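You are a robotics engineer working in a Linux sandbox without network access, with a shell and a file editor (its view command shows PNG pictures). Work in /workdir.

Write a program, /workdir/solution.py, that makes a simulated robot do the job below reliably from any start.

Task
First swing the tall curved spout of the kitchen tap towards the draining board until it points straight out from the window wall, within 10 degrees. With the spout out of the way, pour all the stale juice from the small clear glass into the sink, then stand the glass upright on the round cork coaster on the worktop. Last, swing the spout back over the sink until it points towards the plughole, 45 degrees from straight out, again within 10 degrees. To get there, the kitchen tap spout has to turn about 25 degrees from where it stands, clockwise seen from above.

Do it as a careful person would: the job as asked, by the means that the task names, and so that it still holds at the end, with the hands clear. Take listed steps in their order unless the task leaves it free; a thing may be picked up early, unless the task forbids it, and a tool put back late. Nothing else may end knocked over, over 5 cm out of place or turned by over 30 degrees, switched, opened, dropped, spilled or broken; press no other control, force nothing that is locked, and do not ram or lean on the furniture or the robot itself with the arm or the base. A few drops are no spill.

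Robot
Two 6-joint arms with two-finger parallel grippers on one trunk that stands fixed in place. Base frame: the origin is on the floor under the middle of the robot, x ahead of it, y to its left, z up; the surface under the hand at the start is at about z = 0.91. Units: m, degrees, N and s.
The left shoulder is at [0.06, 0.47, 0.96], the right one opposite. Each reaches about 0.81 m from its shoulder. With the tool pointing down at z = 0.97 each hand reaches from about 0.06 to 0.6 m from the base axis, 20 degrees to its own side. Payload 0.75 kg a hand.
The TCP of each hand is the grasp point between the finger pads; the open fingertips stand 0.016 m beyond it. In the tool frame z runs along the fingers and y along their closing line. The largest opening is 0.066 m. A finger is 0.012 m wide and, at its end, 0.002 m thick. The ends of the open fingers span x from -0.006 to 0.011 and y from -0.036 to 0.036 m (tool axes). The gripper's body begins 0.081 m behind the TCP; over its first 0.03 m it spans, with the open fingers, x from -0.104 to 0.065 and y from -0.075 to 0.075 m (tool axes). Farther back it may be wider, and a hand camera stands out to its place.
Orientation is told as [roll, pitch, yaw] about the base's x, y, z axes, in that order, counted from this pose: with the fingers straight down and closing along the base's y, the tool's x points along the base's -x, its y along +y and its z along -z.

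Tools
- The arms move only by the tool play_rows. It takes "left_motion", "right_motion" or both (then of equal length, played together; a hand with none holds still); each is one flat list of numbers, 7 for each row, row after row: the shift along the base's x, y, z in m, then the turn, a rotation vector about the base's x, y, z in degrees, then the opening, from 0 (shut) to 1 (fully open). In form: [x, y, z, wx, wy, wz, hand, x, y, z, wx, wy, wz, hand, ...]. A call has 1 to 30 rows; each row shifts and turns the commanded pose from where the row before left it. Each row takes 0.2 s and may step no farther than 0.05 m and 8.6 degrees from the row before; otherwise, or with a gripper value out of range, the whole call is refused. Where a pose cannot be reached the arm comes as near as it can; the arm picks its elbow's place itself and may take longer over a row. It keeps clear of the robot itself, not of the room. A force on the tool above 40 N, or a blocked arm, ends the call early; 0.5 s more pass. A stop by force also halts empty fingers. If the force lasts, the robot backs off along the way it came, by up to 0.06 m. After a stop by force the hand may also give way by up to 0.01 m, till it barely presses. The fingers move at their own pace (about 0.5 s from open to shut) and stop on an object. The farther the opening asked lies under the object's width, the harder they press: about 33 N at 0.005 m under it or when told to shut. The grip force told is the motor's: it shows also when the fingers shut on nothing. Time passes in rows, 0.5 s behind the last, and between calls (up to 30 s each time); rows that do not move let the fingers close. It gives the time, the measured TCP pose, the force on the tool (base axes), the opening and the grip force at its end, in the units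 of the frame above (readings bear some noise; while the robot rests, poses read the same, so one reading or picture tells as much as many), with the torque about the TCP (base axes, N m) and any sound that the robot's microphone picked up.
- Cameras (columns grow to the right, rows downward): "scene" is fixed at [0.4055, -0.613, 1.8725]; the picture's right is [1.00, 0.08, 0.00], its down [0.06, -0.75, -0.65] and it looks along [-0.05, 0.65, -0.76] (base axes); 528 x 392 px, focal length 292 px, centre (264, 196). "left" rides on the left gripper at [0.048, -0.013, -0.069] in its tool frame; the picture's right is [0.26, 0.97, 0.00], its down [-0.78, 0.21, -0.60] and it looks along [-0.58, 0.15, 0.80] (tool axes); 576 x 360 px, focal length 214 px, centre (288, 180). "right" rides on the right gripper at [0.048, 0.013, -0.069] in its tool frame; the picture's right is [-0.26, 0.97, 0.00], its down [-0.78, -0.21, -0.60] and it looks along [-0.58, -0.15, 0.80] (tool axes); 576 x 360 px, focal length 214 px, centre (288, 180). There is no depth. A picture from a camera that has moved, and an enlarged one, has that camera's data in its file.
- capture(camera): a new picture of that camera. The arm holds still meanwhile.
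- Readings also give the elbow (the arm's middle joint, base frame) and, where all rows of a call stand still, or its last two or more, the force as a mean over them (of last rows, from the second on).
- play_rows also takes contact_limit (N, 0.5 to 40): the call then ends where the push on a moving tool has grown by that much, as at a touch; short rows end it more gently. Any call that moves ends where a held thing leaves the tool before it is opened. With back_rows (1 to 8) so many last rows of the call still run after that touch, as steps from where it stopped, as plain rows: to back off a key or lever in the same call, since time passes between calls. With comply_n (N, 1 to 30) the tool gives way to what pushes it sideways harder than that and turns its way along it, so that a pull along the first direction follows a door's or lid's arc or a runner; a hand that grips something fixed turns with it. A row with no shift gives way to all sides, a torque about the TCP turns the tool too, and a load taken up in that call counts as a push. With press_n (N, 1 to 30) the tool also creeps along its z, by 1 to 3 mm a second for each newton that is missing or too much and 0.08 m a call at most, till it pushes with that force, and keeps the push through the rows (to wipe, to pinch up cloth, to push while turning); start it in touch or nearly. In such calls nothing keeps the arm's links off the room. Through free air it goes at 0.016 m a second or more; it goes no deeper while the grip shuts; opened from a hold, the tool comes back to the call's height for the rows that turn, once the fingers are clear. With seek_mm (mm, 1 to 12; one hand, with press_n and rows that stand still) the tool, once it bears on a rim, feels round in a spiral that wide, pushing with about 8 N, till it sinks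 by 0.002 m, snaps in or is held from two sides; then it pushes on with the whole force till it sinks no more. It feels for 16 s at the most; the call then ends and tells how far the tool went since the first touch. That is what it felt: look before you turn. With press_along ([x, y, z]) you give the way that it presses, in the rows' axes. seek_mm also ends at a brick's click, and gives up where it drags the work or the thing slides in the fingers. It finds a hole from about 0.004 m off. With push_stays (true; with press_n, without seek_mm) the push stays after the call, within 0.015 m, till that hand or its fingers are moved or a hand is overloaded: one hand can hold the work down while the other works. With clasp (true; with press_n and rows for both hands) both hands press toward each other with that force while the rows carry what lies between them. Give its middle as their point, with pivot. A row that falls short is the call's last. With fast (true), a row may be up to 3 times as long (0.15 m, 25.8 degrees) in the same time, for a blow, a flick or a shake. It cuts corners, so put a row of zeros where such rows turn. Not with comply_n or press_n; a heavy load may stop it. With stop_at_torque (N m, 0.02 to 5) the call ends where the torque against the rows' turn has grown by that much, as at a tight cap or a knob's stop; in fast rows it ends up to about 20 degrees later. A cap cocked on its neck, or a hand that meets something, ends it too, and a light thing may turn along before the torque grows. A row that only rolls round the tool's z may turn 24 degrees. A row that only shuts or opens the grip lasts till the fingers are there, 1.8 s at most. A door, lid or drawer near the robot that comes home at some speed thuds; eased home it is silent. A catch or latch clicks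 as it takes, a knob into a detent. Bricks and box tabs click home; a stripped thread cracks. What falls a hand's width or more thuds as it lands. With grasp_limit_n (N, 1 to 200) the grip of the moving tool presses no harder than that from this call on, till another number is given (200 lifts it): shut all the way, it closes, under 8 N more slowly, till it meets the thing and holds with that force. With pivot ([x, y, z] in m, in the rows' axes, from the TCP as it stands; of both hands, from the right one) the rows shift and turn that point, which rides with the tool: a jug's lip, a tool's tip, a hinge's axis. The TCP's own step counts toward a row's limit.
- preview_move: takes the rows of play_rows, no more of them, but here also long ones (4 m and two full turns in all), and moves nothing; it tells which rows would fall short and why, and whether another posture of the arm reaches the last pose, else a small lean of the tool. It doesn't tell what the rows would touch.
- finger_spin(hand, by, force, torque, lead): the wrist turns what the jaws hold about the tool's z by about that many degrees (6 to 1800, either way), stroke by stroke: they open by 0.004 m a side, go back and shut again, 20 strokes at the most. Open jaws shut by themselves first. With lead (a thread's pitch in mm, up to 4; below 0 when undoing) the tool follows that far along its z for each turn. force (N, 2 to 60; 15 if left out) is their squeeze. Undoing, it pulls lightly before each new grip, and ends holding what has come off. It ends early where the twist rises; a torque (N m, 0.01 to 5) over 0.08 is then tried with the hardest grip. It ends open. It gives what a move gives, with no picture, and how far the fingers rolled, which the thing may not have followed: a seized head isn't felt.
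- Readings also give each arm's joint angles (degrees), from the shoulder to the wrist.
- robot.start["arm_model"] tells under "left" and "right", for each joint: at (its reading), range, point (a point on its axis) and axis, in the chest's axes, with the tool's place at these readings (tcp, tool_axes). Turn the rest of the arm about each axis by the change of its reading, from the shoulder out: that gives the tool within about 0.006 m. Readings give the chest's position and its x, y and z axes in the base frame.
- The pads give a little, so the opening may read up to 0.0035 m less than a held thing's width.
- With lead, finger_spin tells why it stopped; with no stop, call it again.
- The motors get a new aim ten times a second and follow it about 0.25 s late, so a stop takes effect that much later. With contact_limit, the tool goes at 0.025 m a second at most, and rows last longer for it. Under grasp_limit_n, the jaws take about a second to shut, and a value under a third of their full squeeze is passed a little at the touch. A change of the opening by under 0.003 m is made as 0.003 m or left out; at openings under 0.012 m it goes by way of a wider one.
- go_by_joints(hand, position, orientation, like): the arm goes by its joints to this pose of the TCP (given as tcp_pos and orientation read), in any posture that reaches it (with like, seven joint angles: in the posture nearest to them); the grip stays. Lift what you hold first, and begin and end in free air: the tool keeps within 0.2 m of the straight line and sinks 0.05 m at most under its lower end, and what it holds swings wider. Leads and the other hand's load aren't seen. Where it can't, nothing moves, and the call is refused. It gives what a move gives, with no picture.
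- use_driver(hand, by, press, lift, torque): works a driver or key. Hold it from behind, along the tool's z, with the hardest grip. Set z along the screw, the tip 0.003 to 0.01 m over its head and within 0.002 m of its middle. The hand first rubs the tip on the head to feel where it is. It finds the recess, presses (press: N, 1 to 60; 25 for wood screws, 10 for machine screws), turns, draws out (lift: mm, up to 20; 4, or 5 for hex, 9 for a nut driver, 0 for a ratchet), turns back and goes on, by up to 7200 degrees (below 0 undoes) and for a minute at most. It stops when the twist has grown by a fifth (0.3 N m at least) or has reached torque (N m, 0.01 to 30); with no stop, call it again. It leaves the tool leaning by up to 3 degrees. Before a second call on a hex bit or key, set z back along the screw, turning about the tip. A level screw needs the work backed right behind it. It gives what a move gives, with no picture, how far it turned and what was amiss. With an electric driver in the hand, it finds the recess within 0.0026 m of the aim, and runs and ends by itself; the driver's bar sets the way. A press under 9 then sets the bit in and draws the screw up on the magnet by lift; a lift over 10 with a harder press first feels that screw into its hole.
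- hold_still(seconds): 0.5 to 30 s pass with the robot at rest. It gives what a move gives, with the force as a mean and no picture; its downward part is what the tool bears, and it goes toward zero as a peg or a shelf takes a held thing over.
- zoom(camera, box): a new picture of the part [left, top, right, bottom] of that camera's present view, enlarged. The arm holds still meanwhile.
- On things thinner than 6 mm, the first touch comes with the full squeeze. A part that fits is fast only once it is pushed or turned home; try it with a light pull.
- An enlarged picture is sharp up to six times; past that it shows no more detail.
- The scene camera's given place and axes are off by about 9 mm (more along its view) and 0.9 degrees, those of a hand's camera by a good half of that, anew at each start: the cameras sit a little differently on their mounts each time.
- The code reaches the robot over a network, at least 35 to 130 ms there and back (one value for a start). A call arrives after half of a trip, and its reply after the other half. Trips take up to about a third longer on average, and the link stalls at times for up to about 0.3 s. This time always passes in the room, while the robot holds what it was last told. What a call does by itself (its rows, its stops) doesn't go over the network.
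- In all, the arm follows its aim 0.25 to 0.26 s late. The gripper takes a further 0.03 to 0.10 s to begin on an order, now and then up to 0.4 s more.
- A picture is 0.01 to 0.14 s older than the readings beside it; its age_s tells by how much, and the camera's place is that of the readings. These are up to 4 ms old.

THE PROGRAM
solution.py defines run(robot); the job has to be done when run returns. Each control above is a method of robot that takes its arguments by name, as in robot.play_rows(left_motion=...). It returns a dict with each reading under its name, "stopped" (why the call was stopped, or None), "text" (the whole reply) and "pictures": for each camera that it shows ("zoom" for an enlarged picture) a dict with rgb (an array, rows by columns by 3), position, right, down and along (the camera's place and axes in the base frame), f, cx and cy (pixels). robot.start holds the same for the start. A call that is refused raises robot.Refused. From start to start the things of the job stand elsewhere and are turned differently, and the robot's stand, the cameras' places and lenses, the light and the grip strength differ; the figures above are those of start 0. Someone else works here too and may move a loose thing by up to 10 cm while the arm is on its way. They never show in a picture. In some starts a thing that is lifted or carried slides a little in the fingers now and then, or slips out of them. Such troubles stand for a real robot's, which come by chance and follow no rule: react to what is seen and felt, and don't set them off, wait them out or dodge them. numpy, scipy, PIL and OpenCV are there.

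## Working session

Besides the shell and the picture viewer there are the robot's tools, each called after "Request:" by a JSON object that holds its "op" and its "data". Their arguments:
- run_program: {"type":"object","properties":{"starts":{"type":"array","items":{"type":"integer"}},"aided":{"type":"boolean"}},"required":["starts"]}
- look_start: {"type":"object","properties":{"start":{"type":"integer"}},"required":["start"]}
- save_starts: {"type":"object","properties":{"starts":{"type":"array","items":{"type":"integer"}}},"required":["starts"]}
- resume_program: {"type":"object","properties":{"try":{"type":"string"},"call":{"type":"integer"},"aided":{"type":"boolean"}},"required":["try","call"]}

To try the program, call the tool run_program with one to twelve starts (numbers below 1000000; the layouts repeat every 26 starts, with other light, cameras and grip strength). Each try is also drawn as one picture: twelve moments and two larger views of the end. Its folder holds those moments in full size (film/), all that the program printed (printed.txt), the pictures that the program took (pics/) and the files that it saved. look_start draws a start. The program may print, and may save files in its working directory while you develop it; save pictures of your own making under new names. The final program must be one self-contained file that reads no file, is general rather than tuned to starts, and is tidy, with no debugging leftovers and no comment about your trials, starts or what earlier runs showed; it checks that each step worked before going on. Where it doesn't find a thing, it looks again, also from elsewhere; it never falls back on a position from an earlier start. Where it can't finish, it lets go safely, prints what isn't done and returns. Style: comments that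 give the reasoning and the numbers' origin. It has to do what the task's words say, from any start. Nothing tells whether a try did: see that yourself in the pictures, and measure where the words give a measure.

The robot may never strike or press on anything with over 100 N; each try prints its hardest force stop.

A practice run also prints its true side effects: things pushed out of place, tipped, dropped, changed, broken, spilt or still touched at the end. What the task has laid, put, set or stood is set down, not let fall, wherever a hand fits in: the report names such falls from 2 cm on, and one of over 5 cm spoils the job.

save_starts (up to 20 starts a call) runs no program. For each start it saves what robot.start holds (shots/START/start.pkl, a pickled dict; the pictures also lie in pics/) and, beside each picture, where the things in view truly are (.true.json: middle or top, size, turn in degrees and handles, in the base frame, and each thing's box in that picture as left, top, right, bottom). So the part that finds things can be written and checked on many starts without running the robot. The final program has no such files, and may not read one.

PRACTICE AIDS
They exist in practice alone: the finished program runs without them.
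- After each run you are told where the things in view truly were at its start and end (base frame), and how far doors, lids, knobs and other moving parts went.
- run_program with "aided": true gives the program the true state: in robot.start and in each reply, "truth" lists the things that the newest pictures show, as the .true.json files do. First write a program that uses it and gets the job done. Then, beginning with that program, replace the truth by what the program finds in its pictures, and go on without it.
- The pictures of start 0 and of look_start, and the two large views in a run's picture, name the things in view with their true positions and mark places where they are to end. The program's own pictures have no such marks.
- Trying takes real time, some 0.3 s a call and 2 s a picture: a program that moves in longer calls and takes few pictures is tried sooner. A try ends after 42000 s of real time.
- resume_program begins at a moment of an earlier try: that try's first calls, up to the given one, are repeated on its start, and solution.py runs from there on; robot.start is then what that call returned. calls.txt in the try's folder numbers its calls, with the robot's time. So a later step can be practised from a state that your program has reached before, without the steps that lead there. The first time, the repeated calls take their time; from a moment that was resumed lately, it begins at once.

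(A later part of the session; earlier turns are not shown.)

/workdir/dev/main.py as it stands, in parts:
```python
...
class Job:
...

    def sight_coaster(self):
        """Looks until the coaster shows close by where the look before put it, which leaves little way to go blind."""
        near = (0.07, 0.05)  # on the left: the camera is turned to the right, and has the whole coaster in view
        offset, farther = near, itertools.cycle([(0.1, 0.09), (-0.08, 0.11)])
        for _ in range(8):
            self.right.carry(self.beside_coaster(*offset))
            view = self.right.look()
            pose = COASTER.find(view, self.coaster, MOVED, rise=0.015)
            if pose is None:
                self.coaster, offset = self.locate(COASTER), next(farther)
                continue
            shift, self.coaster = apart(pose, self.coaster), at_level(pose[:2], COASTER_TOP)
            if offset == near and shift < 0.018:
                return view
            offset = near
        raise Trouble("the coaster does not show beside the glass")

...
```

Request:
{"op": "run_program", "data": {"starts": [18,20,13,24,17,40,41,42,43,44,45,46], "aided": true}}

```text
start 18: the program ran to its end; ended at 265 s after 218 calls; force stops 0; side effects: none; picture: runs/014_start18/film.png
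truly, at the start (base frame, m): kitchen tap spout middle [0.696, 0.309, 1.279], turned to 25.0 degrees (shut 0.0, open 60.0); small glass middle [0.344, -0.235, 0.948], turned 128.0 degrees; kitchen sink top [0.56, 0.098, 0.748], turned -90.0 degrees; coaster middle [0.503, -0.274, 0.913], turned -66.0 degrees; cutlery top drawer middle [0.476, -0.458, 0.779], slid to 0.0 (shut 0.0, open 0.42); dish cloth middle [0.667, 0.489, 0.932], its own corners [[0.576, 0.519, 0.918], [0.657, 0.452, 0.918], [0.791, 0.464, 0.918], [0.705, 0.522, 0.957]], 28% lying open
truly, at the end (base frame, m): kitchen tap spout middle [0.712, 0.286, 1.279], turned to 44.5 degrees (shut 0.0, open 60.0); small glass middle [0.5, -0.28, 0.954], turned 94.0 degrees; kitchen sink top [0.56, 0.098, 0.748], turned -90.0 degrees; coaster middle [0.503, -0.275, 0.913], turned -66.0 degrees; cutlery top drawer middle [0.476, -0.458, 0.779], slid to 0.0 (shut 0.0, open 0.42); dish cloth middle [0.667, 0.489, 0.932], its own corners [[0.576, 0.519, 0.918], [0.657, 0.452, 0.918], [0.791, 0.464, 0.918], [0.705, 0.522, 0.957]], 28% lying open
truly, parts that move: kitchen tap spout turns from 0 (shut) to 60 (open) degrees: 25 at the start, 1.9 to 44.5 on the way, 44.5 at the end; cutlery top drawer slides from 0 (shut) to 420 (open) mm: 0 at the start, 0 to 0 on the way, 0 at the end; kitchen tap lever turns from 0 (shut) to 40 (open) degrees: 0 at the start, 0 to 0 on the way, 0 at the end
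Done: the juice is poured out, the glass is on the coaster and the spout is back over the sink.

start 20: the program ran to its end; ended at 131 s after 92 calls; force stops 0; side effects: none; picture: runs/014_start20/film.png
truly, at the start (base frame, m): kitchen tap spout middle [0.696, 0.309, 1.279], turned to 25.0 degrees (shut 0.0, open 60.0); small glass middle [0.313, -0.245, 0.948], turned -83.0 degrees; kitchen sink top [0.56, 0.098, 0.748], turned -90.0 degrees; coaster middle [0.434, -0.31, 0.913], turned 130.0 degrees; cutlery top drawer middle [0.476, -0.458, 0.779], slid to 0.0 (shut 0.0, open 0.42); dish cloth middle [0.667, 0.489, 0.932], its own corners [[0.576, 0.519, 0.918], [0.657, 0.452, 0.918], [0.791, 0.464, 0.918], [0.705, 0.522, 0.957]], 28% lying open
truly, at the end (base frame, m): kitchen tap spout middle [0.711, 0.287, 1.279], turned to 43.4 degrees (shut 0.0, open 60.0); small glass middle [0.424, -0.311, 0.954], turned -101.0 degrees; kitchen sink top [0.56, 0.098, 0.748], turned -90.0 degrees; coaster middle [0.434, -0.31, 0.913], turned 130.0 degrees; cutlery top drawer middle [0.476, -0.458, 0.779], slid to 0.0 (shut 0.0, open 0.42); dish cloth middle [0.667, 0.489, 0.932], its own corners [[0.576, 0.519, 0.918], [0.657, 0.452, 0.918], [0.791, 0.464, 0.918], [0.705, 0.522, 0.957]], 28% lying open
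truly, parts that move: kitchen tap spout turns from 0 (shut) to 60 (open) degrees: 25 at the start, 1.6 to 43.5 on the way, 43.4 at the end; cutlery top drawer slides from 0 (shut) to 420 (open) mm: 0 at the start, 0 to 0 on the way, 0 at the end; kitchen tap lever turns from 0 (shut) to 40 (open) degrees: 0 at the start, 0 to 0 on the way, 0 at the end; cutlery second drawer slides from 0 (shut) to 420 (open) mm: 0 at the start, 0 to 0 on the way, 0 at the end
Done: the juice is poured out, the glass is on the coaster and the spout is back over the sink.

start 13: the program ran to its end; ended at 135 s after 96 calls; force stops 0; side effects: none; picture: runs/014_start13/film.png
truly, at the start (base frame, m): kitchen tap spout middle [0.696, 0.309, 1.279], turned to 25.0 degrees (shut 0.0, open 60.0); small glass middle [0.308, -0.228, 0.948], turned 74.0 degrees; kitchen sink top [0.56, 0.098, 0.748], turned -90.0 degrees; coaster middle [0.451, -0.217, 0.913], turned 134.0 degrees; cutlery top drawer middle [0.476, -0.458, 0.779], slid to 0.0 (shut 0.0, open 0.42); dish cloth middle [0.667, 0.489, 0.932], its own corners [[0.576, 0.519, 0.918], [0.657, 0.452, 0.918], [0.791, 0.464, 0.918], [0.705, 0.522, 0.957]], 28% lying open
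truly, at the end (base frame, m): kitchen tap spout middle [0.712, 0.287, 1.279], turned to 44.1 degrees (shut 0.0, open 60.0); small glass middle [0.451, -0.219, 0.954], turned 62.0 degrees; kitchen sink top [0.56, 0.098, 0.748], turned -90.0 degrees; coaster middle [0.451, -0.217, 0.913], turned 134.0 degrees; cutlery top drawer middle [0.476, -0.458, 0.779], slid to 0.0 (shut 0.0, open 0.42); dish cloth middle [0.667, 0.489, 0.932], its own corners [[0.576, 0.519, 0.918], [0.657, 0.452, 0.918], [0.791, 0.464, 0.918], [0.705, 0.522, 0.957]], 28% lying open
truly, parts that move: kitchen tap spout turns from 0 (shut) to 60 (open) degrees: 25 at the start, 2.5 to 44.1 on the way, 44.1 at the end; cutlery top drawer slides from 0 (shut) to 420 (open) mm: 0 at the start, 0 to 0 on the way, 0 at the end; kitchen tap lever turns from 0 (shut) to 40 (open) degrees: 0 at the start, 0 to 0 on the way, 0 at the end; cutlery second drawer slides from 0 (shut) to 420 (open) mm: 0 at the start, 0 to 0 on the way, 0 at the end
Done: the juice is poured out, the glass is on the coaster and the spout is back over the sink.

start 24: the program ran to its end; ended at 143 s after 96 calls; force stops 0; side effects: none; picture: runs/014_start24/film.png
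truly, at the start (base frame, m): kitchen tap spout middle [0.696, 0.309, 1.279], turned to 25.0 degrees (shut 0.0, open 60.0); small glass middle [0.303, -0.205, 0.948], turned -42.0 degrees; kitchen sink top [0.56, 0.098, 0.748], turned -90.0 degrees; coaster middle [0.368, -0.398, 0.913], turned 25.0 degrees; cutlery top drawer middle [0.476, -0.458, 0.779], slid to 0.0 (shut 0.0, open 0.42); dish cloth middle [0.667, 0.489, 0.932], its own corners [[0.576, 0.519, 0.918], [0.657, 0.452, 0.918], [0.791, 0.464, 0.918], [0.705, 0.522, 0.957]], 28% lying open
truly, at the end (base frame, m): kitchen tap spout middle [0.71, 0.289, 1.279], turned to 42.0 degrees (shut 0.0, open 60.0); small glass middle [0.371, -0.399, 0.954], turned -72.0 degrees; kitchen sink top [0.56, 0.098, 0.748], turned -90.0 degrees; coaster middle [0.368, -0.398, 0.913], turned 25.0 degrees; cutlery top drawer middle [0.476, -0.458, 0.779], slid to 0.0 (shut 0.0, open 0.42); dish cloth middle [0.667, 0.489, 0.932], its own corners [[0.576, 0.519, 0.918], [0.657, 0.452, 0.918], [0.791, 0.464, 0.918], [0.705, 0.522, 0.957]], 28% lying open
truly, parts that move: kitchen tap spout turns from 0 (shut) to 60 (open) degrees: 25 at the start, 0.9 to 42 on the way, 42 at the end; cutlery top drawer slides from 0 (shut) to 420 (open) mm: 0 at the start, 0 to 0 on the way, 0 at the end; kitchen tap lever turns from 0 (shut) to 40 (open) degrees: 0 at the start, 0 to 0 on the way, 0 at the end; cutlery second drawer slides from 0 (shut) to 420 (open) mm: 0 at the start, 0 to 0 on the way, 0 at the end
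Done: the juice is poured out, the glass is on the coaster and the spout is back over the sink.

start 17: the program ran to its end; ended at 126 s after 88 calls; force stops 0; side effects: none; picture: runs/014_start17/film.png
truly, at the start (base frame, m): kitchen tap spout middle [0.696, 0.309, 1.279], turned to 25.0 degrees (shut 0.0, open 60.0); small glass middle [0.29, -0.104, 0.948], turned -84.0 degrees; kitchen sink top [0.56, 0.098, 0.748], turned -90.0 degrees; coaster middle [0.432, -0.285, 0.913], turned 148.0 degrees; cutlery top drawer middle [0.476, -0.458, 0.779], slid to 0.0 (shut 0.0, open 0.42); dish cloth middle [0.667, 0.489, 0.932], its own corners [[0.576, 0.519, 0.918], [0.657, 0.452, 0.918], [0.791, 0.464, 0.918], [0.705, 0.522, 0.957]], 28% lying open
truly, at the end (base frame, m): kitchen tap spout middle [0.711, 0.287, 1.279], turned to 43.8 degrees (shut 0.0, open 60.0); small glass middle [0.432, -0.286, 0.954], turned -116.0 degrees; kitchen sink top [0.56, 0.098, 0.748], turned -90.0 degrees; coaster middle [0.432, -0.285, 0.913], turned 148.0 degrees; cutlery top drawer middle [0.476, -0.458, 0.779], slid to 0.0 (shut 0.0, open 0.42); dish cloth middle [0.667, 0.489, 0.932], its own corners [[0.576, 0.519, 0.918], [0.657, 0.452, 0.918], [0.791, 0.464, 0.918], [0.705, 0.522, 0.957]], 28% lying open
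truly, parts that move: kitchen tap spout turns from 0 (shut) to 60 (open) degrees: 25 at the start, 2 to 43.8 on the way, 43.8 at the end; cutlery top drawer slides from 0 (shut) to 420 (open) mm: 0 at the start, 0 to 0 on the way, 0 at the end; kitchen tap lever turns from 0 (shut) to 40 (open) degrees: 0 at the start, 0 to 0 on the way, 0 at the end
Done: the juice is poured out, the glass is on the coaster and the spout is back over the sink.

start 40: the program ran to its end; ended at 133 s after 92 calls; force stops 0; side effects: none; picture: runs/014_start40/film.png
truly, at the start (base frame, m): kitchen tap spout middle [0.696, 0.309, 1.279], turned to 25.0 degrees (shut 0.0, open 60.0); small glass middle [0.317, -0.207, 0.948], turned -19.0 degrees; kitchen sink top [0.56, 0.098, 0.748], turned -90.0 degrees; coaster middle [0.399, -0.321, 0.913], turned -164.0 degrees; cutlery top drawer middle [0.476, -0.458, 0.779], slid to 0.0 (shut 0.0, open 0.42); dish cloth middle [0.667, 0.489, 0.932], its own corners [[0.576, 0.519, 0.918], [0.657, 0.452, 0.918], [0.791, 0.464, 0.918], [0.705, 0.522, 0.957]], 28% lying open
truly, at the end (base frame, m): kitchen tap spout middle [0.71, 0.288, 1.279], turned to 42.8 degrees (shut 0.0, open 60.0); small glass middle [0.401, -0.319, 0.954], turned -42.0 degrees; kitchen sink top [0.56, 0.098, 0.748], turned -90.0 degrees; coaster middle [0.399, -0.321, 0.913], turned -164.0 degrees; cutlery top drawer middle [0.476, -0.458, 0.779], slid to 0.0 (shut 0.0, open 0.42); dish cloth middle [0.667, 0.489, 0.932], its own corners [[0.576, 0.519, 0.918], [0.657, 0.452, 0.918], [0.791, 0.464, 0.918], [0.705, 0.522, 0.957]], 28% lying open
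truly, parts that move: kitchen tap spout turns from 0 (shut) to 60 (open) degrees: 25 at the start, 1.3 to 42.8 on the way, 42.8 at the end; cutlery top drawer slides from 0 (shut) to 420 (open) mm: 0 at the start, 0 to 0 on the way, 0 at the end; kitchen tap lever turns from 0 (shut) to 40 (open) degrees: 0 at the start, 0 to 0 on the way, 0 at the end; cutlery second drawer slides from 0 (shut) to 420 (open) mm: 0 at the start, 0 to 0 on the way, 0 at the end
Done: the juice is poured out, the glass is on the coaster and the spout is back over the sink.

start 41: the program ran to its end; ended at 135 s after 91 calls; force stops 0; side effects: none; picture: runs/014_start41/film.png
truly, at the start (base frame, m): kitchen tap spout middle [0.696, 0.309, 1.279], turned to 25.0 degrees (shut 0.0, open 60.0); small glass middle [0.281, -0.118, 0.948], turned 0.0 degrees; kitchen sink top [0.56, 0.098, 0.748], turned -90.0 degrees; coaster middle [0.419, -0.368, 0.913], turned 163.0 degrees; cutlery top drawer middle [0.476, -0.458, 0.779], slid to 0.0 (shut 0.0, open 0.42); dish cloth middle [0.667, 0.489, 0.932], its own corners [[0.576, 0.519, 0.918], [0.657, 0.452, 0.918], [0.791, 0.464, 0.918], [0.705, 0.522, 0.957]], 28% lying open
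truly, at the end (base frame, m): kitchen tap spout middle [0.711, 0.287, 1.279], turned to 43.7 degrees (shut 0.0, open 60.0); small glass middle [0.406, -0.368, 0.954], turned -48.0 degrees; kitchen sink top [0.56, 0.098, 0.748], turned -90.0 degrees; coaster middle [0.419, -0.368, 0.913], turned 163.0 degrees; cutlery top drawer middle [0.476, -0.458, 0.779], slid to 0.0 (shut 0.0, open 0.42); dish cloth middle [0.667, 0.489, 0.932], its own corners [[0.576, 0.519, 0.918], [0.657, 0.452, 0.918], [0.791, 0.464, 0.918], [0.705, 0.522, 0.957]], 28% lying open
truly, parts that move: kitchen tap spout turns from 0 (shut) to 60 (open) degrees: 25 at the start, 1.8 to 43.7 on the way, 43.7 at the end; cutlery top drawer slides from 0 (shut) to 420 (open) mm: 0 at the start, 0 to 0 on the way, 0 at the end; kitchen tap lever turns from 0 (shut) to 40 (open) degrees: 0 at the start, 0 to 0 on the way, 0 at the end; cutlery second drawer slides from 0 (shut) to 420 (open) mm: 0 at the start, 0 to 0 on the way, 0 at the end
Done: the juice is poured out, the glass is on the coaster and the spout is back over the sink.

start 42: the program ran to its end; ended at 129 s after 88 calls; force stops 0; side effects: none; picture: runs/014_start42/film.png
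truly, at the start (base frame, m): kitchen tap spout middle [0.696, 0.309, 1.279], turned to 25.0 degrees (shut 0.0, open 60.0); small glass middle [0.286, -0.01, 0.948], turned 128.0 degrees; kitchen sink top [0.56, 0.098, 0.748], turned -90.0 degrees; coaster middle [0.485, -0.211, 0.913], turned -80.0 degrees; cutlery top drawer middle [0.476, -0.458, 0.779], slid to 0.0 (shut 0.0, open 0.42); dish cloth middle [0.667, 0.489, 0.932], its own corners [[0.576, 0.519, 0.918], [0.657, 0.452, 0.918], [0.791, 0.464, 0.918], [0.705, 0.522, 0.957]], 28% lying open
truly, at the end (base frame, m): kitchen tap spout middle [0.71, 0.288, 1.279], turned to 42.7 degrees (shut 0.0, open 60.0); small glass middle [0.474, -0.214, 0.954], turned 98.0 degrees; kitchen sink top [0.56, 0.098, 0.748], turned -90.0 degrees; coaster middle [0.485, -0.211, 0.913], turned -80.0 degrees; cutlery top drawer middle [0.476, -0.458, 0.779], slid to 0.0 (shut 0.0, open 0.42); dish cloth middle [0.667, 0.489, 0.932], its own corners [[0.576, 0.519, 0.918], [0.657, 0.452, 0.918], [0.791, 0.464, 0.918], [0.705, 0.522, 0.957]], 28% lying open
truly, parts that move: kitchen tap spout turns from 0 (shut) to 60 (open) degrees: 25 at the start, 2.4 to 42.7 on the way, 42.7 at the end; cutlery top drawer slides from 0 (shut) to 420 (open) mm: 0 at the start, 0 to 0 on the way, 0 at the end; kitchen tap lever turns from 0 (shut) to 40 (open) degrees: 0 at the start, 0 to 0 on the way, 0 at the end; sink cupboard door turns from 0 (shut) to 98 (open) degrees: 0 at the start, 0 to 0 on the way, 0 at the end
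Done: the juice is poured out, the glass is on the coaster and the spout is back over the sink.

start 43: the program ran to its end; ended at 126 s after 88 calls; force stops 0; side effects: none; picture: runs/014_start43/film.png
truly, at the start (base frame, m): kitchen tap spout middle [0.696, 0.309, 1.279], turned to 25.0 degrees (shut 0.0, open 60.0); small glass middle [0.29, -0.104, 0.948], turned -84.0 degrees; kitchen sink top [0.56, 0.098, 0.748], turned -90.0 degrees; coaster middle [0.432, -0.285, 0.913], turned 148.0 degrees; cutlery top drawer middle [0.476, -0.458, 0.779], slid to 0.0 (shut 0.0, open 0.42); dish cloth middle [0.667, 0.489, 0.932], its own corners [[0.576, 0.519, 0.918], [0.657, 0.452, 0.918], [0.791, 0.464, 0.918], [0.705, 0.522, 0.957]], 28% lying open
truly, at the end (base frame, m): kitchen tap spout middle [0.71, 0.288, 1.279], turned to 42.9 degrees (shut 0.0, open 60.0); small glass middle [0.435, -0.284, 0.954], turned -118.0 degrees; kitchen sink top [0.56, 0.098, 0.748], turned -90.0 degrees; coaster middle [0.432, -0.285, 0.913], turned 148.0 degrees; cutlery top drawer middle [0.476, -0.458, 0.779], slid to 0.0 (shut 0.0, open 0.42); dish cloth middle [0.667, 0.489, 0.932], its own corners [[0.576, 0.519, 0.918], [0.657, 0.452, 0.918], [0.791, 0.464, 0.918], [0.705, 0.522, 0.957]], 28% lying open
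truly, parts that move: kitchen tap spout turns from 0 (shut) to 60 (open) degrees: 25 at the start, 1.9 to 42.9 on the way, 42.9 at the end; cutlery top drawer slides from 0 (shut) to 420 (open) mm: 0 at the start, 0 to 0 on the way, 0 at the end; kitchen tap lever turns from 0 (shut) to 40 (open) degrees: 0 at the start, 0 to 0 on the way, 0 at the end
Done: the juice is poured out, the glass is on the coaster and the spout is back over the sink.

start 44: the program ran to its end; ended at 160 s after 116 calls; force stops 0; side effects: none; picture: runs/014_start44/film.png
truly, at the start (base frame, m): kitchen tap spout middle [0.696, 0.309, 1.279], turned to 25.0 degrees (shut 0.0, open 60.0); small glass middle [0.344, -0.235, 0.948], turned 128.0 degrees; kitchen sink top [0.56, 0.098, 0.748], turned -90.0 degrees; coaster middle [0.503, -0.274, 0.913], turned -66.0 degrees; cutlery top drawer middle [0.476, -0.458, 0.779], slid to 0.0 (shut 0.0, open 0.42); dish cloth middle [0.667, 0.489, 0.932], its own corners [[0.576, 0.519, 0.918], [0.657, 0.452, 0.918], [0.791, 0.464, 0.918], [0.705, 0.522, 0.957]], 28% lying open
truly, at the end (base frame, m): kitchen tap spout middle [0.714, 0.284, 1.279], turned to 46.7 degrees (shut 0.0, open 60.0); small glass middle [0.497, -0.279, 0.954], turned 110.0 degrees; kitchen sink top [0.56, 0.098, 0.748], turned -90.0 degrees; coaster middle [0.503, -0.274, 0.913], turned -66.0 degrees; cutlery top drawer middle [0.476, -0.458, 0.779], slid to 0.0 (shut 0.0, open 0.42)
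truly, parts that move: kitchen tap spout turns from 0 (shut) to 60 (open) degrees: 25 at the start, 2.9 to 46.7 on the way, 46.7 at the end; cutlery top drawer slides from 0 (shut) to 420 (open) mm: 0 at the start, 0 to 0 on the way, 0 at the end; kitchen tap lever turns from 0 (shut) to 40 (open) degrees: 0 at the start, 0 to 0 on the way, 0 at the end
Done: the juice is poured out, the glass is on the coaster and the spout is back over the sink.

start 45: the program ran to its end; ended at 133 s after 93 calls; force stops 0; side effects: none; picture: runs/014_start45/film.png
truly, at the start (base frame, m): kitchen tap spout middle [0.696, 0.309, 1.279], turned to 25.0 degrees (shut 0.0, open 60.0); small glass middle [0.38, -0.194, 0.948], turned 117.0 degrees; coaster middle [0.386, -0.371, 0.913], turned 10.0 degrees; cutlery top drawer middle [0.476, -0.458, 0.779], slid to 0.0 (shut 0.0, open 0.42); dish cloth middle [0.667, 0.489, 0.932], its own corners [[0.576, 0.519, 0.918], [0.657, 0.452, 0.918], [0.791, 0.464, 0.918], [0.705, 0.522, 0.957]], 28% lying open
truly, at the end (base frame, m): kitchen tap spout middle [0.711, 0.288, 1.279], turned to 43.1 degrees (shut 0.0, open 60.0); small glass middle [0.39, -0.369, 0.954], turned 89.0 degrees; coaster middle [0.386, -0.371, 0.913], turned 10.0 degrees; cutlery top drawer middle [0.476, -0.458, 0.779], slid to 0.0 (shut 0.0, open 0.42); dish cloth middle [0.667, 0.489, 0.932], its own corners [[0.576, 0.519, 0.918], [0.657, 0.452, 0.918], [0.791, 0.464, 0.918], [0.705, 0.522, 0.957]], 28% lying open
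truly, parts that move: kitchen tap spout turns from 0 (shut) to 60 (open) degrees: 25 at the start, 1.7 to 43.1 on the way, 43.1 at the end; cutlery top drawer slides from 0 (shut) to 420 (open) mm: 0 at the start, 0 to 0 on the way, 0 at the end; kitchen tap lever turns from 0 (shut) to 40 (open) degrees: 0 at the start, 0 to 0 on the way, 0 at the end; cutlery second drawer slides from 0 (shut) to 420 (open) mm: 0 at the start, 0 to 0 on the way, 0 at the end
Done: the juice is poured out, the glass is on the coaster and the spout is back over the sink.

start 46: the program ran to its end; ended at 164 s after 114 calls; force stops 0; side effects: none; picture: runs/014_start46/film.png
truly, at the start (base frame, m): kitchen tap spout middle [0.696, 0.309, 1.279], turned to 25.0 degrees (shut 0.0, open 60.0); small glass middle [0.313, -0.245, 0.948], turned -83.0 degrees; kitchen sink top [0.56, 0.098, 0.748], turned -90.0 degrees; coaster middle [0.434, -0.31, 0.913], turned 130.0 degrees; cutlery top drawer middle [0.476, -0.458, 0.779], slid to 0.0 (shut 0.0, open 0.42); dish cloth middle [0.667, 0.489, 0.932], its own corners [[0.576, 0.519, 0.918], [0.657, 0.452, 0.918], [0.791, 0.464, 0.918], [0.705, 0.522, 0.957]], 28% lying open
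truly, at the end (base frame, m): kitchen tap spout middle [0.712, 0.286, 1.279], turned to 44.1 degrees (shut 0.0, open 60.0); small glass middle [0.432, -0.311, 0.954], turned -87.0 degrees; kitchen sink top [0.56, 0.098, 0.748], turned -90.0 degrees; coaster middle [0.434, -0.31, 0.913], turned 130.0 degrees; cutlery top drawer middle [0.476, -0.458, 0.779], slid to 0.0 (shut 0.0, open 0.42); dish cloth middle [0.667, 0.489, 0.932], its own corners [[0.576, 0.519, 0.918], [0.657, 0.452, 0.918], [0.791, 0.464, 0.918], [0.705, 0.522, 0.957]], 28% lying open
truly, parts that move: kitchen tap spout turns from 0 (shut) to 60 (open) degrees: 25 at the start, 3.1 to 44.1 on the way, 44.1 at the end; cutlery top drawer slides from 0 (shut) to 420 (open) mm: 0 at the start, 0 to 0 on the way, 0 at the end; kitchen tap lever turns from 0 (shut) to 40 (open) degrees: 0 at the start, 0 to 0 on the way, 0 at the end; cutlery second drawer slides from 0 (shut) to 420 (open) mm: 0 at the start, 0 to 0 on the way, 0 at the end
The glass slipped; looking for it.
Done: the juice is poured out, the glass is on the coaster and the spout is back over the sink.
```

```bash
cd /workdir; sh(){ sed 's/stand_glass\///; s/sight_coaster/sc/; s/take_glass\///; s/find\/fits//; s/ q\[.*\] / /' | cut -c1-150; }; echo 18; awk '/lift\/grip/{p=1} p' runs/014_start18/log.txt | grep -A2 -E 'capture|zoom|grip r|slip' | grep -E 'capture|zoom|grip r|slip|fit' | grep -v -E 'close_in|spout' | sh | head -75
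```

```text
18
33 t38.1 lift/grip r n3 d[0, 0, 0] at[349, -242, 946] F[-6, -6, -1] o54.9 g33  
45 capture right pour/juice_is_left/look G[0.471, 0.024, 0.974] tilt5 z0.933 C[0.503, -0.274]
     fit juice_is_left/held_glass [-0.0023, -0.0003, 5.9] 0.60 (0.00) 0.3s
51 capture right sc/look G[0.427, -0.238, 0.993] tilt2 z0.954 C[0.503, -0.274]
     fit sc/ [0.499, -0.2793, 0.9039, 2.0, 3.4, 0.04] 0.37 (0.00) 1.0s
     fit held_glass [0.0011, -0.0065, -5.1] 0.49 (0.00) 0.4s
69 t96.0 set_down/grip r n3 d[0, 0, 0] at[494, -282, 949] F[0, -1, -3] o66.0 g0  
73 zoom scene glass_is_on_coaster/enlarged G[0.488, -0.281, 0.954] tilt0 z0.916 C[0.503, -0.274]
     fit  [0.5152, -0.2703, 0.916, 0.0, 0.0, 0.04] 0.46 (0.18) 0.1s
     fit  [0.4985, -0.2796, 0.916, 0.0, 0.0, 0.04] 0.44 (0.21) 0.1s
77 capture right survey_glass/look G[0.488, -0.281, 0.954] tilt0 z0.916 C[0.503, -0.274]
     fit survey_glass/fits [0.4856, -0.2827, 0.9056, 3.9, 3.1, 0.04] 0.57 (0.00) 0.9s
91 t118.7 lift/grip r n3 d[0, 0, 0] at[493, -284, 949] F[-7, -3, 3] o51.1 g33  
96 capture right sc/look G[0.415, -0.245, 0.995] tilt1 z0.957 C[0.503, -0.274]
     fit sc/ [0.4924, -0.2784, 0.9065, 1.6, 2.6, 0.04] 0.39 (0.00) 0.9s
     fit held_glass [0.0003, -0.0004, -2.6] 0.52 (0.00) 0.3s
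113 t142.9 set_down/grip r n3 d[0, 0, 0] at[490, -281, 947] F[-3, -2, -4] o66.0 g0  
117 zoom scene glass_is_on_coaster/enlarged G[0.487, -0.277, 0.954] tilt0 z0.916 C[0.503, -0.274]
     fit  [0.5149, -0.2705, 0.916, 0.0, 0.0, 0.04] 0.46 (0.23) 0.1s
     fit  [0.4968, -0.2754, 0.916, 0.0, 0.0, 0.04] 0.43 (0.20) 0.1s
121 capture right survey_glass/look G[0.487, -0.277, 0.954] tilt0 z0.916 C[0.503, -0.274]
     fit survey_glass/fits [0.4809, -0.2813, 0.9109, 2.5, 1.7, 0.04] 0.59 (0.00) 0.8s
134 t164.0 lift/grip r n3 d[0, 0, 0] at[495, -282, 950] F[-6, -4, 3] o51.1 g33  
139 capture right sc/look G[0.405, -0.245, 0.994] tilt0 z0.956 C[0.503, -0.275]
     fit sc/ [0.4886, -0.279, 0.9082, 0.4057, 2.6, 0.04] 0.40 (0.00) 0.9s
     fit held_glass [-0.0039, 0.0007, -0.4375] 0.54 (0.42) 0.3s
156 t188.6 set_down/grip r n3 d[0, 0, 0] at[492, -278, 949] F[3, 0, -3] o66.0 g0  
160 zoom scene glass_is_on_coaster/enlarged G[0.486, -0.276, 0.954] tilt0 z0.916 C[0.503, -0.275]
     fit  [0.5151, -0.2722, 0.916, 0.0, 0.0, 0.04] 0.45 (0.22) 0.1s
     fit  [0.4971, -0.2745, 0.916, 0.0, 0.0, 0.04] 0.43 (0.18) 0.1s
164 capture right survey_glass/look G[0.486, -0.276, 0.954] tilt0 z0.916 C[0.503, -0.275]
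     fit survey_glass/fits [0.4826, -0.2787, 0.9083, 4.6, 3.2, 0.04] 0.60 (0.00) 0.8s
176 t208.7 lift/grip r n3 d[0, 0, 0] at[491, -279, 949] F[-11, -5, 1] o51.0 g33  
181 capture right sc/look G[0.402, -0.242, 0.995] tilt0 z0.957 C[0.503, -0.275]
     fit sc/ [0.5019, -0.2833, 0.901, 1.7, 3.5, 0.04] 0.43 (0.42) 0.9s
     fit held_glass [-0.0022, 0.0025, 1.3125] 0.47 (0.34) 0.3s
198 t233.6 set_down/grip r n3 d[0, 0, 0] at[503, -283, 946] F[-3, -3, -4] o65.9 g0  
202 zoom scene glass_is_on_coaster/enlarged G[0.5, -0.28, 0.954] tilt0 z0.916 C[0.503, -0.275]
     fit  [0.5145, -0.2723, 0.916, 0.0, 0.0, 0.04] 0.51 (0.21) 0.1s
     fit  [0.5119, -0.2788, 0.916, 0.0, 0.0, 0.04] 0.41 (0.19) 0.1s
```

```bash
cd /workdir && sh(){ sed 's/stand_glass\///; s/sight_coaster/sc/; s/take_glass\///; s/find\/fits//; s/ q\[.*\] / /' | cut -c1-170; }; echo 46; grep -B4 -A6 'after slip' runs/014_start46/log.txt | sh; echo 44; grep -E 'capture|zoom|grip |slip|fit' runs/014_start44/log.txt | grep -v -E 'spout' | sh | head -60
```

```text
46
36 t46.4 lift/carry r n3 d[0, 0, 32] at[314, -246, 975] F[3, 4, -14] o54.2 g33  
37 t47.2 lift/carry r n1 d[1, -1, 12] at[315, -247, 987] F[5, 2, -11] o54.2 g33  
38 t49.3 pour/carry r n5 d[31, 49, 0] at[346, -199, 997] F[-9, -9, -1] o55.1 g33  
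39 t51.5 pour/carry r n5 d[31, 50, 8] at[376, -151, 1005] F[0, 0, -2] o0.0 g24 stopped in row 5 (right hand): the held thing left the tool; the commanded pose is now the 
     after slip [([0.355, -0.189, 0.948], 0)]
40 t53.5  r n6 d[0, 0, 70] at[378, -149, 1062] F[2, 2, -9] o0.0 g24  
41 t55.1 grip r n3 d[0, 0, 0] at[379, -149, 1064] F[3, 3, -8] o65.8 g0  
42 t56.6 survey_glass r n4 d[-84, -83, -14] at[297, -230, 1061] F[10, 9, 2] o65.8 g0  
43 t57.4 survey_glass r n1 d[-2, -2, -11] at[293, -235, 1052] F[9, 6, 6] o65.8 g0  
44 capture right survey_glass/look G[0.355, -0.189, 0.948] tilt0 z0.91 C[0.434, -0.31]
     fit survey_glass/fits [0.3496, -0.1824, 0.9177, 3.4, -0.529, 0.0383] 0.45 (0.00) 0.6s
44
     fit view/camera_shift [0.0025, 0.0013, 0.0003] 0.62 (0.00) 0.0s
1 capture scene locate_sink/scene_view G[0.344, -0.235, 0.948] tilt0 z0.91 C[0.503, -0.274]
     fit find_sink [0.5565, 0.0919, 0.9] 0.52 (0.00) 0.3s
2 capture scene locate/scene_view G[0.344, -0.235, 0.948] tilt0 z0.91 C[0.503, -0.274]
     fit fits [0.4969, -0.2917, 0.916, 0.0, 0.0, 0.04] 0.51 (0.29) 0.2s
3 zoom scene locate/enlarged G[0.344, -0.235, 0.948] tilt0 z0.91 C[0.503, -0.274]
     fit fits [0.4992, -0.2852, 0.9197, 0.0, 0.76, 0.04] 0.58 (0.00) 0.3s
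20 capture scene locate/scene_view G[0.344, -0.235, 0.948] tilt0 z0.91 C[0.503, -0.274]
     fit locate/fits [0.3371, -0.2532, 0.91, 0.0, 0.0, 0.0136] 0.55 (0.17) 0.1s
21 zoom scene locate/enlarged G[0.344, -0.235, 0.948] tilt0 z0.91 C[0.503, -0.274]
     fit locate/fits [0.3425, -0.2402, 0.9209, -0.265, 0.855, 0.0397] 0.52 (0.49) 0.3s
23 capture right survey_glass/look G[0.344, -0.235, 0.948] tilt0 z0.91 C[0.503, -0.274]
     fit survey_glass/fits [0.3445, -0.2424, 0.9031, 0.444, 2.2, 0.0183] 0.46 (0.00) 0.6s
25 capture right close_in/look G[0.344, -0.235, 0.948] tilt0 z0.91 C[0.503, -0.274]
     fit close_in/ [0.3464, -0.2422, 0.8996, -1.7, 3.3, 0.0376] 0.54 (0.00) 0.3s
27 capture right close_in/look G[0.344, -0.235, 0.948] tilt0 z0.91 C[0.503, -0.274]
     fit close_in/ [0.3489, -0.2411, 0.9022, -0.0975, 2.0, 0.0292] 0.52 (0.00) 0.3s
30 capture right close_in/look G[0.344, -0.235, 0.948] tilt0 z0.91 C[0.503, -0.274]
     fit close_in/ [0.3473, -0.2413, 0.9038, -0.159, 3.7, 0.038] 0.55 (0.00) 0.2s
33 capture right close_in/look G[0.344, -0.235, 0.948] tilt0 z0.91 C[0.503, -0.274]
     fit close_in/ [0.3469, -0.2403, 0.9046, -0.085, 3.2, 0.0381] 0.54 (0.00) 0.3s
36 t41.2 lift/grip r n3 d[0, 0, 0] at[351, -238, 945] F[-6, -3, 4] o53.5 g33  
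48 capture right pour/juice_is_left/look G[0.464, 0.014, 0.974] tilt5 z0.933 C[0.503, -0.274]
     fit juice_is_left/held_glass [-0.002, 0.0009, 5.1] 0.63 (0.00) 0.3s
54 capture right sc/look G[0.413, -0.254, 0.993] tilt2 z0.954 C[0.503, -0.274]
     fit sc/ [0.6323, -0.3886, 0.9154, -2.6, 0.9172, 0.04] 0.24 (0.23) 0.9s
55 capture scene sc/locate/scene_view G[0.413, -0.254, 0.993] tilt2 z0.954 C[0.503, -0.274]
     fit sc/locate/fits [0.4974, -0.2922, 0.916, 0.0, 0.0, 0.04] 0.51 (0.29) 0.2s
56 zoom scene sc/locate/enlarged G[0.413, -0.254, 0.993] tilt2 z0.954 C[0.503, -0.274]
     fit sc/locate/fits [0.4999, -0.2827, 0.9215, -0.12, 0.64, 0.04] 0.58 (0.00) 0.3s
58 capture right sc/look G[0.364, -0.258, 0.995] tilt2 z0.956 C[0.503, -0.274]
     fit sc/ [0.6375, -0.3155, 0.9118, 2.3, 1.0, 0.04] 0.32 (0.27) 0.8s
63 capture right sc/look G[0.56, -0.267, 0.989] tilt2 z0.95 C[0.503, -0.274]
     fit sc/ [0.7339, -0.228, 0.9037, 3.7, 3.6, 0.04] 0.33 (0.32) 0.9s
67 capture right sc/look G[0.654, -0.183, 0.989] tilt2 z0.95 C[0.503, -0.274]
     fit sc/ [0.7391, -0.2592, 0.9124, -2.8, 2.0, 0.04] 0.20 (0.18) 0.8s
68 capture scene sc/locate/scene_view G[0.654, -0.183, 0.989] tilt2 z0.95 C[0.503, -0.274]
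     fit sc/locate/fits [0.4986, -0.2947, 0.916, 0.0, 0.0, 0.04] 0.56 (0.34) 0.2s
69 zoom scene sc/locate/enlarged G[0.654, -0.183, 0.989] tilt2 z0.95 C[0.503, -0.274]
     fit sc/locate/fits [0.4997, -0.2836, 0.9209, -0.12, 0.52, 0.04] 0.56 (0.00) 0.4s
76 capture right sc/look G[0.403, -0.389, 0.996] tilt2 z0.957 C[0.503, -0.274]
     fit sc/ [0.5093, -0.278, 0.9087, 1.5, 2.5, 0.04] 0.55 (0.00) 0.9s
80 capture right sc/look G[0.426, -0.242, 0.989] tilt2 z0.95 C[0.503, -0.274]
     fit sc/ [0.4999, -0.2806, 0.9061, 1.8, 3.5, 0.04] 0.37 (0.22) 0.8s
     fit held_glass [-0.0027, 0.0009, -0.3125] 0.63 (0.00) 0.3s
96 t128.0 set_down/grip r n3 d[0, 0, 0] at[501, -281, 950] F[3, 0, -1] o66.1 g0  
100 zoom scene glass_is_on_coaster/enlarged G[0.497, -0.279, 0.954] tilt0 z0.916 C[0.503, -0.274]
     fit  [0.4977, -0.2904, 0.916, 0.0, 0.0, 0.04] 0.50 (0.19) 0.1s
     fit  [0.4931, -0.2952, 0.916, 0.0, 0.0, 0.04] 0.40 (0.24) 0.1s
```

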